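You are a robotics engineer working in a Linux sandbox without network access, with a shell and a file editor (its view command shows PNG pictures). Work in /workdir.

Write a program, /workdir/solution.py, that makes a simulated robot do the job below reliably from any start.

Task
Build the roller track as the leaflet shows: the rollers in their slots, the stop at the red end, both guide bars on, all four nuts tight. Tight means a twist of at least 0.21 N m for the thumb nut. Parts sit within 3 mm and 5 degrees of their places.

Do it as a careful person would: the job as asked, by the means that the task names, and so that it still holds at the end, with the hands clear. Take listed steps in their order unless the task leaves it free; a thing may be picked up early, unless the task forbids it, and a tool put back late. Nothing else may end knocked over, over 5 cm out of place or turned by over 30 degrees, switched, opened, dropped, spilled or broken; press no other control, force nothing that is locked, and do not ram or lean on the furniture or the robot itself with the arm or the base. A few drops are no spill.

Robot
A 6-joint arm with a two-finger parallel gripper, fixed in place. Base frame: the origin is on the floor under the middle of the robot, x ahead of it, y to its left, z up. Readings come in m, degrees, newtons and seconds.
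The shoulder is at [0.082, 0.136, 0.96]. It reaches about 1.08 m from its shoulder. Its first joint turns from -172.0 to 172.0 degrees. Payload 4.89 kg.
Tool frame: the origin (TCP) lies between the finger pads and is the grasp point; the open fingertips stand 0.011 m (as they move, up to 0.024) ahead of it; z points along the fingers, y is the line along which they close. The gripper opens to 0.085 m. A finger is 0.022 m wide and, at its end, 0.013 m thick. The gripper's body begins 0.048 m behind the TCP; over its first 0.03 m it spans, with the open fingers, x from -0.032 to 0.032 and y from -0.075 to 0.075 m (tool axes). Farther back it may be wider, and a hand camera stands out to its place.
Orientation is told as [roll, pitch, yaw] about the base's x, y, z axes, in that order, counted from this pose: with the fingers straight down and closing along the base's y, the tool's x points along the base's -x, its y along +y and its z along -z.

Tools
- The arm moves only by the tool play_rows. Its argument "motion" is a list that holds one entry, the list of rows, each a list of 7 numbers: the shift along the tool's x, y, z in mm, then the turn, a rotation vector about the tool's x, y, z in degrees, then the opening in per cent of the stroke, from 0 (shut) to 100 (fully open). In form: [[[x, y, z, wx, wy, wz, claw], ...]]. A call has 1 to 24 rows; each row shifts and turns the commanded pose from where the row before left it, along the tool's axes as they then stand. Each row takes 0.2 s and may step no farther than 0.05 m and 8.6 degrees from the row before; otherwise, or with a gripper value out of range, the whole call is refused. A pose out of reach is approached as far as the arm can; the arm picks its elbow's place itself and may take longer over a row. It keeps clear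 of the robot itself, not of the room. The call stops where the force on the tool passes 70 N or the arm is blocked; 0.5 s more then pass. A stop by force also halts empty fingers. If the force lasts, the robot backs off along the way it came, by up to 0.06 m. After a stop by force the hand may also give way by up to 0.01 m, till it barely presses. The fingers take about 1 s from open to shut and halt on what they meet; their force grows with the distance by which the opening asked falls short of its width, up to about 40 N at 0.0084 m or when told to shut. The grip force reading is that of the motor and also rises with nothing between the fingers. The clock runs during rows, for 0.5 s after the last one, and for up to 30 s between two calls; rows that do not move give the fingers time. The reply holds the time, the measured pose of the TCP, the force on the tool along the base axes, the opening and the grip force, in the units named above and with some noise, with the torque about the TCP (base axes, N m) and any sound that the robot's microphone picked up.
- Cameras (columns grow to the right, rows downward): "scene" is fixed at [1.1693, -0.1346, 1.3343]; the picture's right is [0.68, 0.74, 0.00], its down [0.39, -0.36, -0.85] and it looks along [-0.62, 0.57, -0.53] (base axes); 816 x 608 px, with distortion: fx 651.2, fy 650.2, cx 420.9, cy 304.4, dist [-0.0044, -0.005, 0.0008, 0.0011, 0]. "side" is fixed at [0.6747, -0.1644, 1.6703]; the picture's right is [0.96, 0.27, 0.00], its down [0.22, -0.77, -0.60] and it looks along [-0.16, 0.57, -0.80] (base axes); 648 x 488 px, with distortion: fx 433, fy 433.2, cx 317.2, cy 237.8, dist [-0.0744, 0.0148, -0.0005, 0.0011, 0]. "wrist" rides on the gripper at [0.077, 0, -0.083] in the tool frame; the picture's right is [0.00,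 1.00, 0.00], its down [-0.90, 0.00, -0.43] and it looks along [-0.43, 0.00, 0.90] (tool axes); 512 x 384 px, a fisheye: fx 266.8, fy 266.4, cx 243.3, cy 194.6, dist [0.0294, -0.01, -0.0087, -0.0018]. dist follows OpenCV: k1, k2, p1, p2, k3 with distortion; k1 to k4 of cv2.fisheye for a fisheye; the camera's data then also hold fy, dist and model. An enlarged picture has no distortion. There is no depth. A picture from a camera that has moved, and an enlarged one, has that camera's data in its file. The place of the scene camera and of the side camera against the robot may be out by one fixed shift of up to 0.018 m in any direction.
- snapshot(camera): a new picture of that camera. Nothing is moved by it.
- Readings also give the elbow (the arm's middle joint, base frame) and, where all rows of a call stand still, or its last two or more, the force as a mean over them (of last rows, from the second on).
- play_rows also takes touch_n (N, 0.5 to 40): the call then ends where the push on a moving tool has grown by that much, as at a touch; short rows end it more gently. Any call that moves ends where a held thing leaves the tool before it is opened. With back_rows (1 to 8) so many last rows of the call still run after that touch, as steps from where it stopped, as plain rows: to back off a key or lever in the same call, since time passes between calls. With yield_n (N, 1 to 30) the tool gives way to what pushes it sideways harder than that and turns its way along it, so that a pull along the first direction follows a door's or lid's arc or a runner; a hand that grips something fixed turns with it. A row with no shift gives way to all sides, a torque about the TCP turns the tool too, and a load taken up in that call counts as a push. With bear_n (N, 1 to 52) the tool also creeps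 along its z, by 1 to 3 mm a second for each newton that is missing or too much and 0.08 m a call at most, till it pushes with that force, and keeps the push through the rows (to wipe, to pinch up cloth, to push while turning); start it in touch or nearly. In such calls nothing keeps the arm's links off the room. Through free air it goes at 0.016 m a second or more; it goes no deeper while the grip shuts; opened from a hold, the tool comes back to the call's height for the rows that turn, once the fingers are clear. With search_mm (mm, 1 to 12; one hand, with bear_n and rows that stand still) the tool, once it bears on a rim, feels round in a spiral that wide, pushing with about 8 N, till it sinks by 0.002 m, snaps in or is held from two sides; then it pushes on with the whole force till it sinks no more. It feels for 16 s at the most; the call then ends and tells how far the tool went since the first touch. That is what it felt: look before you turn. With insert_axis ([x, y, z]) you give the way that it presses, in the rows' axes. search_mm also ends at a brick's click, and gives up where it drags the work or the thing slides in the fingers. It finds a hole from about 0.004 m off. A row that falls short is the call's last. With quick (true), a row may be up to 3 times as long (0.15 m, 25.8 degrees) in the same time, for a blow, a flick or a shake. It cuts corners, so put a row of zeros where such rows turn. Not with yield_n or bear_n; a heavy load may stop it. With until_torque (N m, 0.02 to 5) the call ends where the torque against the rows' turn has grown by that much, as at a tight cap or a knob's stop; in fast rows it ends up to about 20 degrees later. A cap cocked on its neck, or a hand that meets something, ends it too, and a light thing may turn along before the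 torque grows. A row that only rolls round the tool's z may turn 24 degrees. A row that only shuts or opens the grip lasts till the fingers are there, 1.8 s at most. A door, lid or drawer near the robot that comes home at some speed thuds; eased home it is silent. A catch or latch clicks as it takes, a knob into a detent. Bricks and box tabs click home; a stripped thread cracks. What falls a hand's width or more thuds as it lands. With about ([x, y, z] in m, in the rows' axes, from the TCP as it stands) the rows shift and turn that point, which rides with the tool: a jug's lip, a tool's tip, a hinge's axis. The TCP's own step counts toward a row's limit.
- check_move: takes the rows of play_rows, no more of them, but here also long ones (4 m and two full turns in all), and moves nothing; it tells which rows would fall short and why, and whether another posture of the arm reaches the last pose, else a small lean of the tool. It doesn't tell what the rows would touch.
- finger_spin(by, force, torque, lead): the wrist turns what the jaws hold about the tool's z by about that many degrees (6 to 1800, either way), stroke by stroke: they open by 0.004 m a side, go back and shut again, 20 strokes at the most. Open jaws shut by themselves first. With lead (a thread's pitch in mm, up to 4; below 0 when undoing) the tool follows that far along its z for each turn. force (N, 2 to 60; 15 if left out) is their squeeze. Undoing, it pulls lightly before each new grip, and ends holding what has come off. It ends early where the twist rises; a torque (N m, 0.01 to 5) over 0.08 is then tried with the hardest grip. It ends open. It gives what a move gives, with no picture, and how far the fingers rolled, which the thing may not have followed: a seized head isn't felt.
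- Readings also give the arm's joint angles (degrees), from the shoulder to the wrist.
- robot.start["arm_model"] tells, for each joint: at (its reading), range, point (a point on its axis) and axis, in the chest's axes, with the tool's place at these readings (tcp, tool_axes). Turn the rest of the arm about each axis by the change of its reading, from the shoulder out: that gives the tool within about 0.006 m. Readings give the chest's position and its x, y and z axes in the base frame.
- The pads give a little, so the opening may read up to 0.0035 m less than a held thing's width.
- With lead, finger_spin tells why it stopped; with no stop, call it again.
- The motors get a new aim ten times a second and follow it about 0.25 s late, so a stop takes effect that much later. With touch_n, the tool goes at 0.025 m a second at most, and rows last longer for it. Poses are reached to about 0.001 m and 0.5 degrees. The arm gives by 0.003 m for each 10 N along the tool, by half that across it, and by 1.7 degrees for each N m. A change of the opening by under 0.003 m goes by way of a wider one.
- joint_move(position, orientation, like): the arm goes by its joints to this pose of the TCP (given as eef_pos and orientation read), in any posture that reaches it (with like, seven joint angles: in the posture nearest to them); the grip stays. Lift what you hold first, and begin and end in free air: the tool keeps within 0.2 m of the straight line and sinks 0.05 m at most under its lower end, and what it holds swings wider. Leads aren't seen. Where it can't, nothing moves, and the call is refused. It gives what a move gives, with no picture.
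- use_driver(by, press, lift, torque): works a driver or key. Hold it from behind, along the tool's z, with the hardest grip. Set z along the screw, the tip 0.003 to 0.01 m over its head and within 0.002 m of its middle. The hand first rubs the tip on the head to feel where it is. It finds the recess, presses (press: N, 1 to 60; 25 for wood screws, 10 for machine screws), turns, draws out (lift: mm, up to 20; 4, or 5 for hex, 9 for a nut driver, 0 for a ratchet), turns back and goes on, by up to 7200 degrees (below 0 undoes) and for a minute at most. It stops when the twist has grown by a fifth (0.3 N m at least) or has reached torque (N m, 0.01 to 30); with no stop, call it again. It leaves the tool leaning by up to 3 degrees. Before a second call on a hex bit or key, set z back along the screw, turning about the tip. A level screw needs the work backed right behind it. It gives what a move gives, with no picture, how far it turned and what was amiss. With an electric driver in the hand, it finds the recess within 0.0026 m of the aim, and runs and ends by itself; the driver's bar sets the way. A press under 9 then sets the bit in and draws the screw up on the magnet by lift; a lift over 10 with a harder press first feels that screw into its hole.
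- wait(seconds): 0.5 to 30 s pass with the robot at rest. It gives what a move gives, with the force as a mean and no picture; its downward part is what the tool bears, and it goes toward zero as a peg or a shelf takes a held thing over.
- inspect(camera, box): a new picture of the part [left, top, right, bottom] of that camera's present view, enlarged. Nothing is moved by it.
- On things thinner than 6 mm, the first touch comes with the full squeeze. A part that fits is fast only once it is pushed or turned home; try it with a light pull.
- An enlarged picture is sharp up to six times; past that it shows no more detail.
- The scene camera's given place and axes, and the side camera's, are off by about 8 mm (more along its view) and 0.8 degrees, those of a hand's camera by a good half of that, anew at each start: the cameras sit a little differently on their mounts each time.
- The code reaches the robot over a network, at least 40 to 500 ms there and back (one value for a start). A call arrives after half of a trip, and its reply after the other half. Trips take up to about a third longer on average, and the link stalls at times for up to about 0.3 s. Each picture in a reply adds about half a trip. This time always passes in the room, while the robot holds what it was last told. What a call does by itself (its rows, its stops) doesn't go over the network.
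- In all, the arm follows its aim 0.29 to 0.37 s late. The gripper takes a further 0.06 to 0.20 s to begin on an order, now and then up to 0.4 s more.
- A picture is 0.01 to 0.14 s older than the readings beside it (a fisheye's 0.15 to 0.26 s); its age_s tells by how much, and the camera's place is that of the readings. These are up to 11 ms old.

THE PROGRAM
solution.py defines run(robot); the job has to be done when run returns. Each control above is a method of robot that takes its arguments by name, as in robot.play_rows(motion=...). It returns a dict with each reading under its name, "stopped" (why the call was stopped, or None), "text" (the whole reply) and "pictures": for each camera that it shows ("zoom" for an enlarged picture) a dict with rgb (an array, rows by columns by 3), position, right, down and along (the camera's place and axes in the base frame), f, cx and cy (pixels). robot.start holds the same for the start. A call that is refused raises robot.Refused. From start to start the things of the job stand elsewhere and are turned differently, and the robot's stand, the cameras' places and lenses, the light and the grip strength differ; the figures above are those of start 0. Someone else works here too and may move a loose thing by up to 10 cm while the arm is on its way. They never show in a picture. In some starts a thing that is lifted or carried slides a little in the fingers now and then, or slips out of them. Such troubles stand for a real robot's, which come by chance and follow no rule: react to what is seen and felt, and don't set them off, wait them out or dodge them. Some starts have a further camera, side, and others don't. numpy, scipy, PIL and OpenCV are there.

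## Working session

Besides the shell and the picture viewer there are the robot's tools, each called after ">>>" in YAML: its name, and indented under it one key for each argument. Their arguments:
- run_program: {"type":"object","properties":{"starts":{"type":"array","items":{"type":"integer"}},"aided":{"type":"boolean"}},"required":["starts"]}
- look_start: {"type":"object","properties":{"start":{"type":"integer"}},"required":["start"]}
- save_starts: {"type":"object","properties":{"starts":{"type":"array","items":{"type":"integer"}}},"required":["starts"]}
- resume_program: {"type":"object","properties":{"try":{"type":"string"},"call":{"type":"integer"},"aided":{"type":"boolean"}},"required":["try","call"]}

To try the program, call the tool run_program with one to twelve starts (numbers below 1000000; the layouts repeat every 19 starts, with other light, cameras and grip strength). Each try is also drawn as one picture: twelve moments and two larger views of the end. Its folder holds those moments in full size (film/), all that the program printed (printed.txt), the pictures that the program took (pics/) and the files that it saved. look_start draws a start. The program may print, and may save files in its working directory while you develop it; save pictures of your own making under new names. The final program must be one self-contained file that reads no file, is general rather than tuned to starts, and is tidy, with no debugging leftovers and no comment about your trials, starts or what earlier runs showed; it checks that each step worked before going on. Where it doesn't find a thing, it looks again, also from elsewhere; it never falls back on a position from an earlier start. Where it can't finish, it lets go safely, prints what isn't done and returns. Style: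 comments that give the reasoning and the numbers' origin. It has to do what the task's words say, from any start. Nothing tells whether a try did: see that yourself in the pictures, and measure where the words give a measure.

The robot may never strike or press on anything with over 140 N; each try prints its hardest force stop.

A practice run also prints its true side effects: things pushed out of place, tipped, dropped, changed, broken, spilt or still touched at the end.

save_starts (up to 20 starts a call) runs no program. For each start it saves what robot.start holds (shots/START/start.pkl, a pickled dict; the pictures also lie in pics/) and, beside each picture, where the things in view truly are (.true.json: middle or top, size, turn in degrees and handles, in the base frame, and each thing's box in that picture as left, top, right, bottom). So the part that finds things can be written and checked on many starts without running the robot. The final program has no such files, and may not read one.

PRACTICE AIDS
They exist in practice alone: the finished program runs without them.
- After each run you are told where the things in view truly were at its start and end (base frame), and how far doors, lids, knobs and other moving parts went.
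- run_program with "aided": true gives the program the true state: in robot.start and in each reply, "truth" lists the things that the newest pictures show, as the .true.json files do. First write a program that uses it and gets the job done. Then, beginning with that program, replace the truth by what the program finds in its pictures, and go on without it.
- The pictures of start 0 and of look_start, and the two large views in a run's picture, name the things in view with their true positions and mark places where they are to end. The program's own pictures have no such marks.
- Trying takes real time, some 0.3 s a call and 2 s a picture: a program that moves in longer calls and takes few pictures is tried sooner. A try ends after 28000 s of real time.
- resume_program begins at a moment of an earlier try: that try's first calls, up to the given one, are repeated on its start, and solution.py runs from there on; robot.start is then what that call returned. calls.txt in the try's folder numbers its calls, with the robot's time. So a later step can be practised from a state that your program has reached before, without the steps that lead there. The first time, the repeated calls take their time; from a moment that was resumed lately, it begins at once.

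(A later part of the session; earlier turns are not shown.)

>>> run_program:
  starts: [300,301,302,303,304,305,306,307]
  aided: true

```text
start 300: the program ran to its end; ended at 2956 s after 1475 calls; force stops 0; side effects: roller was dropped, not set down; roller was dropped, not set down; roller was dropped, not set down; picture: runs/057_start300/film.png
truly, at the start (base frame, m): track roller middle [0.0, 0.641, 0.766], turned -34.0 degrees; track roller middle [0.046, 0.609, 0.766], turned -34.0 degrees; track roller middle [0.092, 0.578, 0.766], turned -34.0 degrees; track roller middle [0.138, 0.546, 0.766], turned -34.0 degrees; track roller middle [0.477, 0.209, 0.766], turned -48.0 degrees; track roller middle [0.515, 0.168, 0.766], turned -48.0 degrees; track roller middle [0.553, 0.127, 0.766], turned -48.0 degrees; track roller middle [0.591, 0.085, 0.766], turned -48.0 degrees; end stop middle [0.22, 0.825, 0.761], turned 75.0 degrees; guide bar middle [0.471, 0.577, 0.748], turned 132.0 degrees; guide bar middle [0.391, 0.53, 0.748], turned 123.0 degrees; thumb nut middle [0.589, 0.346, 0.749], turned -111.0 degrees; thumb nut middle [0.668, 0.384, 0.749], turned -146.0 degrees; thumb nut middle [0.737, 0.409, 0.749], turned 59.0 degrees; thumb nut middle [0.69, 0.179, 0.749], turned 132.0 degrees; leaflet middle [0.61, 0.695, 0.873], turned -45.0 degrees
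truly, at the end (base frame, m): track roller middle [0.186, 0.498, 0.776], turned -45.0 degrees; track roller middle [0.218, 0.466, 0.776], turned -45.0 degrees; track roller middle [0.251, 0.435, 0.776], turned 135.0 degrees; track roller middle [0.282, 0.402, 0.776], turned -45.0 degrees; track roller middle [0.314, 0.371, 0.776], turned -45.0 degrees; track roller middle [0.346, 0.339, 0.776], turned -45.0 degrees; track roller middle [0.378, 0.307, 0.776], turned -45.0 degrees; track roller middle [0.41, 0.276, 0.776], turned -45.0 degrees; end stop middle [0.442, 0.244, 0.793], turned 135.0 degrees; guide bar middle [0.25, 0.306, 0.793], turned 135.0 degrees; guide bar middle [0.378, 0.435, 0.793], turned 135.0 degrees; thumb nut middle [0.268, 0.547, 0.816], turned -90.0 degrees; thumb nut middle [0.139, 0.418, 0.816], turned -119.0 degrees; thumb nut middle [0.361, 0.195, 0.816], turned -105.0 degrees; thumb nut middle [0.49, 0.324, 0.816], turned -154.0 degrees; roller holder middle [0.069, 0.593, 0.755], turned -35.0 degrees
solution.py:1478: UserWarning: Gimbal lock detected. Setting third angle to zero since it is not possible to uniquely determine all angles.
  located = self.locate(kind, rough)
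solution.py:1482: UserWarning: Gimbal lock detected. Setting third angle to zero since it is not possible to uniquely determine all angles.
  if not self.pick(lying, rough, view):

start 301: the program ran to its end; ended at 3091 s after 1582 calls; force stops 0; side effects: none; picture: runs/057_start301/film.png
truly, at the start (base frame, m): track roller middle [0.088, 0.668, 0.752], turned 142.0 degrees; track roller middle [0.167, 0.592, 0.766], turned -43.0 degrees; track roller middle [0.207, 0.554, 0.766], turned -43.0 degrees; track roller middle [0.248, 0.515, 0.766], turned -43.0 degrees; track roller middle [0.575, 0.148, 0.766], turned -43.0 degrees; track roller middle [0.616, 0.109, 0.766], turned -43.0 degrees; track roller middle [0.657, 0.071, 0.766], turned -43.0 degrees; track roller middle [0.697, 0.032, 0.766], turned -43.0 degrees; end stop middle [0.338, 0.749, 0.761], turned 107.0 degrees; guide bar middle [0.541, 0.486, 0.748], turned -44.0 degrees; guide bar middle [0.507, 0.412, 0.748], turned -45.0 degrees; thumb nut middle [0.701, 0.289, 0.749], turned -127.0 degrees; thumb nut middle [0.794, 0.177, 0.749], turned -24.0 degrees; thumb nut middle [0.777, 0.242, 0.749], turned 102.0 degrees; thumb nut middle [0.783, 0.359, 0.749], turned 162.0 degrees; roller holder middle [0.636, 0.09, 0.755], turned -43.0 degrees
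truly, at the end (base frame, m): track roller middle [0.293, 0.464, 0.776], turned 135.0 degrees; track roller middle [0.325, 0.431, 0.776], turned -45.0 degrees; track roller middle [0.357, 0.399, 0.776], turned 135.0 degrees; track roller middle [0.388, 0.368, 0.776], turned 135.0 degrees; track roller middle [0.421, 0.336, 0.776], turned -45.0 degrees; track roller middle [0.451, 0.304, 0.776], turned -45.0 degrees; track roller middle [0.483, 0.272, 0.776], turned -45.0 degrees; track roller middle [0.516, 0.241, 0.776], turned -45.0 degrees; end stop middle [0.548, 0.208, 0.793], turned 135.0 degrees; guide bar middle [0.355, 0.272, 0.793], turned -45.0 degrees; guide bar middle [0.485, 0.401, 0.793], turned -45.0 degrees; thumb nut middle [0.555, 0.247, 0.787], turned 175.0 degrees; thumb nut middle [0.622, 0.161, 0.76], turned 148.0 degrees; thumb nut middle [0.596, 0.289, 0.816], turned 176.0 degrees; thumb nut middle [0.589, 0.211, 0.754], turned 47.0 degrees; roller holder middle [0.637, 0.092, 0.755], turned -44.0 degrees
solution.py:1478: UserWarning: Gimbal lock detected. Setting third angle to zero since it is not possible to uniquely determine all angles.
  located = self.locate(kind, rough)
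solution.py:1482: UserWarning: Gimbal lock detected. Setting third angle to zero since it is not possible to uniquely determine all angles.
  if not self.pick(lying, rough, view):
Not finished: no loose thumb nut was found that could be picked up. Still to be built in: thumb nut, thumb nut, thumb nut.

start 302: the program ran to its end; ended at 3381 s after 1184 calls; force stops 0; side effects: none; picture: runs/057_start302/film.png
truly, at the start (base frame, m): track roller middle [0.021, 0.757, 0.752], turned -46.0 degrees; track roller middle [0.09, 0.667, 0.766], turned -45.0 degrees; track roller middle [0.129, 0.627, 0.766], turned -45.0 degrees; track roller middle [0.188, 0.552, 0.752], turned 130.0 degrees; track roller middle [0.508, 0.204, 0.766], turned -38.0 degrees; track roller middle [0.552, 0.17, 0.766], turned -38.0 degrees; track roller middle [0.596, 0.135, 0.766], turned -38.0 degrees; track roller middle [0.711, 0.14, 0.752], turned 139.0 degrees; end stop middle [0.23, 0.827, 0.761], turned 83.0 degrees; guide bar middle [0.554, 0.579, 0.748], turned -44.0 degrees; guide bar middle [0.445, 0.565, 0.748], turned -39.0 degrees; thumb nut middle [0.691, 0.353, 0.749], turned 112.0 degrees; thumb nut middle [0.704, 0.296, 0.749], turned 128.0 degrees; thumb nut middle [0.78, 0.475, 0.749], turned -35.0 degrees; thumb nut middle [0.825, 0.378, 0.749], turned 176.0 degrees; roller holder middle [0.109, 0.647, 0.755], turned -45.0 degrees
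truly, at the end (base frame, m): track roller middle [0.222, 0.534, 0.776], turned -45.0 degrees; track roller middle [0.254, 0.502, 0.776], turned -45.0 degrees; track roller middle [0.286, 0.47, 0.776], turned -45.0 degrees; track roller middle [0.318, 0.439, 0.776], turned 135.0 degrees; track roller middle [0.349, 0.407, 0.776], turned -45.0 degrees; track roller middle [0.382, 0.375, 0.776], turned -45.0 degrees; track roller middle [0.413, 0.343, 0.776], turned 135.0 degrees; track roller middle [0.446, 0.311, 0.776], turned -45.0 degrees; end stop middle [0.392, 0.366, 0.794], turned 135.0 degrees; guide bar middle [0.554, 0.579, 0.748], turned -44.0 degrees; guide bar middle [0.445, 0.565, 0.748], turned -39.0 degrees; thumb nut middle [0.691, 0.353, 0.749], turned 112.0 degrees; thumb nut middle [0.704, 0.296, 0.749], turned 128.0 degrees; thumb nut middle [0.78, 0.475, 0.749], turned -35.0 degrees; thumb nut middle [0.825, 0.378, 0.749], turned 176.0 degrees; roller holder middle [0.575, 0.155, 0.755], turned -39.0 degrees
Not finished: no loose end stop was found that could be picked up. Still to be built in: end stop, guide bar, guide bar, thumb nut, thumb nut, thumb nut, thumb nut.

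start 303: the program ran to its end; ended at 2506 s after 1263 calls; force stops 0; side effects: none; picture: runs/057_start303/film.png
truly, at the start (base frame, m): track roller middle [0.159, 0.752, 0.766], turned -52.0 degrees; track roller middle [0.193, 0.708, 0.766], turned -52.0 degrees; track roller middle [0.228, 0.663, 0.766], turned -52.0 degrees; track roller middle [0.262, 0.619, 0.766], turned -52.0 degrees; track roller middle [0.616, 0.244, 0.766], turned -33.0 degrees; track roller middle [0.663, 0.214, 0.766], turned -33.0 degrees; track roller middle [0.71, 0.184, 0.766], turned -33.0 degrees; track roller middle [0.875, 0.161, 0.752], turned 133.0 degrees; end stop middle [0.401, 0.816, 0.761], turned 107.0 degrees; guide bar middle [0.634, 0.59, 0.748], turned -47.0 degrees; guide bar middle [0.539, 0.566, 0.748], turned -42.0 degrees; thumb nut middle [0.729, 0.419, 0.749], turned 138.0 degrees; thumb nut middle [0.816, 0.335, 0.749], turned -113.0 degrees; thumb nut middle [0.842, 0.425, 0.749], turned -9.0 degrees; thumb nut middle [0.905, 0.478, 0.749], turned 34.0 degrees; roller holder middle [0.687, 0.199, 0.755], turned -33.0 degrees
truly, at the end (base frame, m): track roller middle [0.328, 0.568, 0.776], turned -45.0 degrees; track roller middle [0.36, 0.537, 0.776], turned -45.0 degrees; track roller middle [0.393, 0.506, 0.776], turned -45.0 degrees; track roller middle [0.423, 0.474, 0.776], turned -45.0 degrees; track roller middle [0.456, 0.442, 0.776], turned -45.0 degrees; track roller middle [0.487, 0.409, 0.776], turned -45.0 degrees; track roller middle [0.519, 0.378, 0.776], turned 135.0 degrees; track roller middle [0.55, 0.346, 0.776], turned -45.0 degrees; end stop middle [0.583, 0.314, 0.793], turned 135.0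 degrees; guide bar middle [0.391, 0.378, 0.793], turned -45.0 degrees; guide bar middle [0.52, 0.507, 0.793], turned -45.0 degrees; thumb nut middle [0.632, 0.395, 0.816], turned 122.0 degrees; thumb nut middle [0.666, 0.346, 0.752], turned -137.0 degrees; thumb nut middle [0.503, 0.266, 0.816], turned 20.0 degrees; thumb nut middle [0.409, 0.618, 0.816], turned 36.0 degrees; roller holder middle [0.684, 0.197, 0.755], turned -32.0 degrees
Not finished: no loose thumb nut was found that could be picked up. Still to be built in: thumb nut.

start 304: the program ran to its end; ended at 2977 s after 1628 calls; force stops 0; side effects: none; picture: runs/057_start304/film.png
truly, at the start (base frame, m): track roller middle [0.156, 0.828, 0.756], turned -33.0 degrees; track roller middle [0.198, 0.745, 0.766], turned -58.0 degrees; track roller middle [0.227, 0.697, 0.766], turned -58.0 degrees; track roller middle [0.257, 0.649, 0.766], turned -58.0 degrees; track roller middle [0.62, 0.251, 0.766], turned -44.0 degrees; track roller middle [0.661, 0.213, 0.766], turned -44.0 degrees; track roller middle [0.701, 0.174, 0.766], turned -44.0 degrees; track roller middle [0.851, 0.16, 0.752], turned -45.0 degrees; end stop middle [0.392, 0.952, 0.761], turned -160.0 degrees; guide bar middle [0.56, 0.616, 0.748], turned -46.0 degrees; guide bar middle [0.576, 0.534, 0.748], turned -46.0 degrees; thumb nut middle [0.789, 0.366, 0.749], turned -119.0 degrees; thumb nut middle [0.805, 0.295, 0.749], turned -49.0 degrees; thumb nut middle [0.785, 0.46, 0.749], turned 136.0 degrees; thumb nut middle [0.94, 0.514, 0.749], turned -5.0 degrees; roller holder middle [0.681, 0.193, 0.755], turned -44.0 degrees
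truly, at the end (base frame, m): track roller middle [0.327, 0.569, 0.776], turned -45.0 degrees; track roller middle [0.361, 0.538, 0.776], turned -45.0 degrees; track roller middle [0.393, 0.506, 0.776], turned -45.0 degrees; track roller middle [0.424, 0.473, 0.776], turned -45.0 degrees; track roller middle [0.455, 0.442, 0.776], turned -45.0 degrees; track roller middle [0.488, 0.41, 0.776], turned -45.0 degrees; track roller middle [0.52, 0.377, 0.776], turned 135.0 degrees; track roller middle [0.553, 0.347, 0.776], turned -45.0 degrees; end stop middle [0.582, 0.314, 0.793], turned 135.0 degrees; guide bar middle [0.393, 0.377, 0.793], turned -45.0 degrees; guide bar middle [0.52, 0.507, 0.793], turned -45.0 degrees; thumb nut middle [0.28, 0.489, 0.816], turned -150.0 degrees; thumb nut middle [0.503, 0.266, 0.816], turned 134.0 degrees; thumb nut middle [0.632, 0.395, 0.816], turned -149.0 degrees; thumb nut middle [0.409, 0.618, 0.816], turned 0.0 degrees; roller holder middle [0.213, 0.721, 0.755], turned -58.0 degrees
solution.py:1478: UserWarning: Gimbal lock detected. Setting third angle to zero since it is not possible to uniquely determine all angles.
  located = self.locate(kind, rough)
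solution.py:1482: UserWarning: Gimbal lock detected. Setting third angle to zero since it is not possible to uniquely determine all angles.
  if not self.pick(lying, rough, view):

start 305: the program ran to its end; ended at 5122 s after 1913 calls; force stops 0; side effects: none; picture: runs/057_start305/film.png
truly, at the start (base frame, m): track roller middle [0.179, 0.707, 0.756], turned -81.0 degrees; track roller middle [0.289, 0.677, 0.766], turned -42.0 degrees; track roller middle [0.33, 0.64, 0.766], turned -42.0 degrees; track roller middle [0.372, 0.602, 0.766], turned -42.0 degrees; track roller middle [0.711, 0.271, 0.766], turned -46.0 degrees; track roller middle [0.75, 0.231, 0.766], turned -46.0 degrees; track roller middle [0.79, 0.191, 0.766], turned -46.0 degrees; track roller middle [0.926, 0.143, 0.752], turned 123.0 degrees; end stop middle [0.475, 0.886, 0.761], turned 64.0 degrees; guide bar middle [0.706, 0.561, 0.748], turned -44.0 degrees; guide bar middle [0.642, 0.566, 0.748], turned -45.0 degrees; thumb nut middle [0.844, 0.369, 0.749], turned 45.0 degrees; thumb nut middle [0.877, 0.311, 0.749], turned -122.0 degrees; thumb nut middle [1.003, 0.483, 0.749], turned -88.0 degrees; thumb nut middle [0.955, 0.451, 0.749], turned 131.0 degrees; roller holder middle [0.77, 0.211, 0.755], turned -46.0 degrees
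truly, at the end (base frame, m): track roller middle [0.4, 0.569, 0.776], turned 135.0 degrees; track roller middle [0.43, 0.537, 0.776], turned -45.0 degrees; track roller middle [0.462, 0.506, 0.776], turned -45.0 degrees; track roller middle [0.494, 0.474, 0.776], turned -45.0 degrees; track roller middle [0.527, 0.443, 0.776], turned 135.0 degrees; track roller middle [0.558, 0.409, 0.776], turned -45.0 degrees; track roller middle [0.59, 0.378, 0.776], turned -45.0 degrees; track roller middle [0.622, 0.346, 0.776], turned 135.0 degrees; end stop middle [0.601, 0.367, 0.793], turned 135.0 degrees; guide bar middle [0.706, 0.561, 0.748], turned -44.0 degrees; guide bar middle [0.642, 0.566, 0.748], turned -45.0 degrees; thumb nut middle [0.844, 0.369, 0.749], turned 45.0 degrees; thumb nut middle [0.877, 0.311, 0.749], turned -122.0 degrees; thumb nut middle [1.003, 0.483, 0.749], turned -88.0 degrees; thumb nut middle [0.955, 0.451, 0.749], turned 131.0 degrees; roller holder middle [0.309, 0.658, 0.755], turned -42.0 degrees
Not finished: no loose end stop was found that could be picked up. Still to be built in: end stop, guide bar, guide bar, thumb nut, thumb nut, thumb nut, thumb nut.

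start 306: the program ran to its end; ended at 3838 s after 1668 calls; force stops 0; side effects: none; picture: runs/057_start306/film.png
truly, at the start (base frame, m): track roller middle [0.119, 0.794, 0.752], turned 144.0 degrees; track roller middle [0.186, 0.702, 0.766], turned -49.0 degrees; track roller middle [0.223, 0.66, 0.766], turned -49.0 degrees; track roller middle [0.281, 0.577, 0.752], turned -40.0 degrees; track roller middle [0.681, 0.241, 0.766], turned -43.0 degrees; track roller middle [0.722, 0.203, 0.766], turned -43.0 degrees; track roller middle [0.763, 0.165, 0.766], turned -43.0 degrees; track roller middle [0.804, 0.127, 0.766], turned -43.0 degrees; end stop middle [0.446, 0.847, 0.761], turned -16.0 degrees; guide bar middle [0.599, 0.61, 0.748], turned 139.0 degrees; guide bar middle [0.532, 0.552, 0.748], turned -50.0 degrees; thumb nut middle [0.709, 0.372, 0.749], turned -108.0 degrees; thumb nut middle [0.848, 0.347, 0.749], turned -178.0 degrees; thumb nut middle [0.78, 0.427, 0.749], turned -30.0 degrees; thumb nut middle [0.907, 0.226, 0.749], turned -130.0 degrees; roller holder middle [0.204, 0.681, 0.755], turned -49.0 degrees
truly, at the end (base frame, m): track roller middle [0.329, 0.57, 0.776], turned -45.0 degrees; track roller middle [0.36, 0.537, 0.776], turned 135.0 degrees; track roller middle [0.392, 0.505, 0.776], turned -45.0 degrees; track roller middle [0.424, 0.473, 0.776], turned -45.0 degrees; track roller middle [0.456, 0.441, 0.776], turned -45.0 degrees; track roller middle [0.488, 0.41, 0.776], turned -45.0 degrees; track roller middle [0.52, 0.378, 0.776], turned -45.0 degrees; track roller middle [0.552, 0.346, 0.776], turned 135.0 degrees; end stop middle [0.583, 0.315, 0.793], turned -45.0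 degrees; guide bar middle [0.521, 0.559, 0.783], turned 159.0 degrees; guide bar middle [0.538, 0.547, 0.748], turned -50.0 degrees; thumb nut middle [0.709, 0.372, 0.749], turned -108.0 degrees; thumb nut middle [0.848, 0.347, 0.749], turned -178.0 degrees; thumb nut middle [0.78, 0.427, 0.749], turned -30.0 degrees; thumb nut middle [0.907, 0.226, 0.749], turned -130.0 degrees
Not finished: no loose guide bar was found that could be picked up. Still to be built in: guide bar, guide bar, thumb nut, thumb nut, thumb nut, thumb nut.

start 307: the program crashed; ended at 797 s after 426 calls; force stops 4, the hardest at 70 N; side effects: none; picture: runs/057_start307/film.png
truly, at the start (base frame, m): track roller middle [0.18, 0.873, 0.752], turned -34.0 degrees; track roller middle [0.197, 0.75, 0.766], turned -45.0 degrees; track roller middle [0.237, 0.711, 0.766], turned -45.0 degrees; track roller middle [0.276, 0.671, 0.766], turned -45.0 degrees; track roller middle [0.693, 0.255, 0.766], turned -37.0 degrees; track roller middle [0.738, 0.222, 0.766], turned -37.0 degrees; track roller middle [0.783, 0.188, 0.766], turned -37.0 degrees; track roller middle [0.827, 0.154, 0.766], turned -37.0 degrees; end stop middle [0.417, 0.849, 0.761], turned 29.0 degrees; guide bar middle [0.655, 0.644, 0.748], turned -41.0 degrees; guide bar middle [0.61, 0.56, 0.748], turned -45.0 degrees; thumb nut middle [0.778, 0.385, 0.749], turned -137.0 degrees; thumb nut middle [0.861, 0.328, 0.749], turned -127.0 degrees; thumb nut middle [0.705, 0.377, 0.749], turned -58.0 degrees; thumb nut middle [0.834, 0.447, 0.749], turned -6.0 degrees
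truly, at the end (base frame, m): track roller middle [0.151, 0.912, 0.752], turned -45.0 degrees; track roller middle [0.395, 0.572, 0.776], turned -45.0 degrees; track roller middle [0.427, 0.54, 0.776], turned -45.0 degrees; track roller middle [0.459, 0.508, 0.776], turned -45.0 degrees; track roller middle [0.693, 0.255, 0.766], turned -37.0 degrees; track roller middle [0.738, 0.222, 0.766], turned -37.0 degrees; track roller middle [0.783, 0.188, 0.766], turned -37.0 degrees; track roller middle [0.827, 0.154, 0.766], turned -37.0 degrees; end stop middle [0.417, 0.849, 0.761], turned 29.0 degrees; guide bar middle [0.655, 0.644, 0.748], turned -41.0 degrees; guide bar middle [0.61, 0.56, 0.748], turned -45.0 degrees; thumb nut middle [0.778, 0.385, 0.749], turned -137.0 degrees; thumb nut middle [0.861, 0.328, 0.749], turned -127.0 degrees; thumb nut middle [0.705, 0.377, 0.749], turned -58.0 degrees; thumb nut middle [0.834, 0.447, 0.749], turned -6.0 degrees; roller holder middle [0.76, 0.205, 0.755], turned -37.0 degrees
Not finished: the roller could not be built in. Still to be built in: roller, roller, roller, roller, roller, end stop, guide bar, guide bar, thumb nut, thumb nut, thumb nut, thumb nut.
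Traceback (most recent call last):
  File "solution.py", line 2000, in run
    job.build()
    ~~~~~~~~~^^
  File "solution.py", line 1915, in build
    self.build_in(*step)
    ~~~~~~~~~~~~~^^^^^^^
  File "solution.py", line 1889, in build_in
    raise Failure(f"the {kind.name} could not be built in")
<run_path>.Failure: the roller could not be built in

During handling of the above exception, another exception occurred:

Traceback (most recent call last):
  File "solution.py", line 2004, in run
    job.give_up(reason)
    ~~~~~~~~~~~^^^^^^^^
  File "solution.py", line 1992, in give_up
    self.survey()
    ~~~~~~~~~~~^^
  File "solution.py", line 1988, in survey
    super().survey()
    ~~~~~~~~~~~~~~^^
  File "solution.py", line 1292, in survey
    self.views = [self.look_at([x, y, 0], 0.36, yaw, 22) for x, y, yaw in STATIONS]
                  ~~~~~~~~~~~~^^^^^^^^^^^^^^^^^^^^^^^^^^
  File "solution.py", line 1202, in look_at
    self.travel(self.viewpoint(point, height, yaw, slant))
    ~~~~~~~~~~~^^^^^^^^^^^^^^^^^^^^^^^^^^^^^^^^^^^^^^^^^^^
  File "solution.py", line 1194, in travel
    self.arm.move(start, *way, end, target)
    ~~~~~~~~~~~~~^^^^^^^^^^^^^^^^^^^^^^^^^^
  File "solution.py", line 410, in move
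    raise Mishap(stopped or "a move fell short")
<run_path>.Mishap: a move fell short
```

```bash
cd /workdir; ls; wc -l src/*.py; ls runs | tail -30
```

```text
__pycache__
build.sh
dev
pics
runs
shots
solution.py
src
start0
view
   167 src/00_head.py
   128 src/10_camera.py
   177 src/20_arm.py
   363 src/25_parts.py
   163 src/30_frame.py
   119 src/40_room.py
   247 src/50_bench.py
   340 src/55_pick.py
   226 src/60_job.py
  1930 total
050_start217
050_start218
050_start219
050_start220
051_start221
051_start222
051_start223
051_start224
051_start225
051_start226
051_start227
051_start228
051_start229
051_start230
053_start229
054_start10
054_start11
054_start229
055_start10
055_start229
056_start10
056_start14
057_start300
057_start301
057_start302
057_start303
057_start304
057_start305
057_start306
057_start307
```

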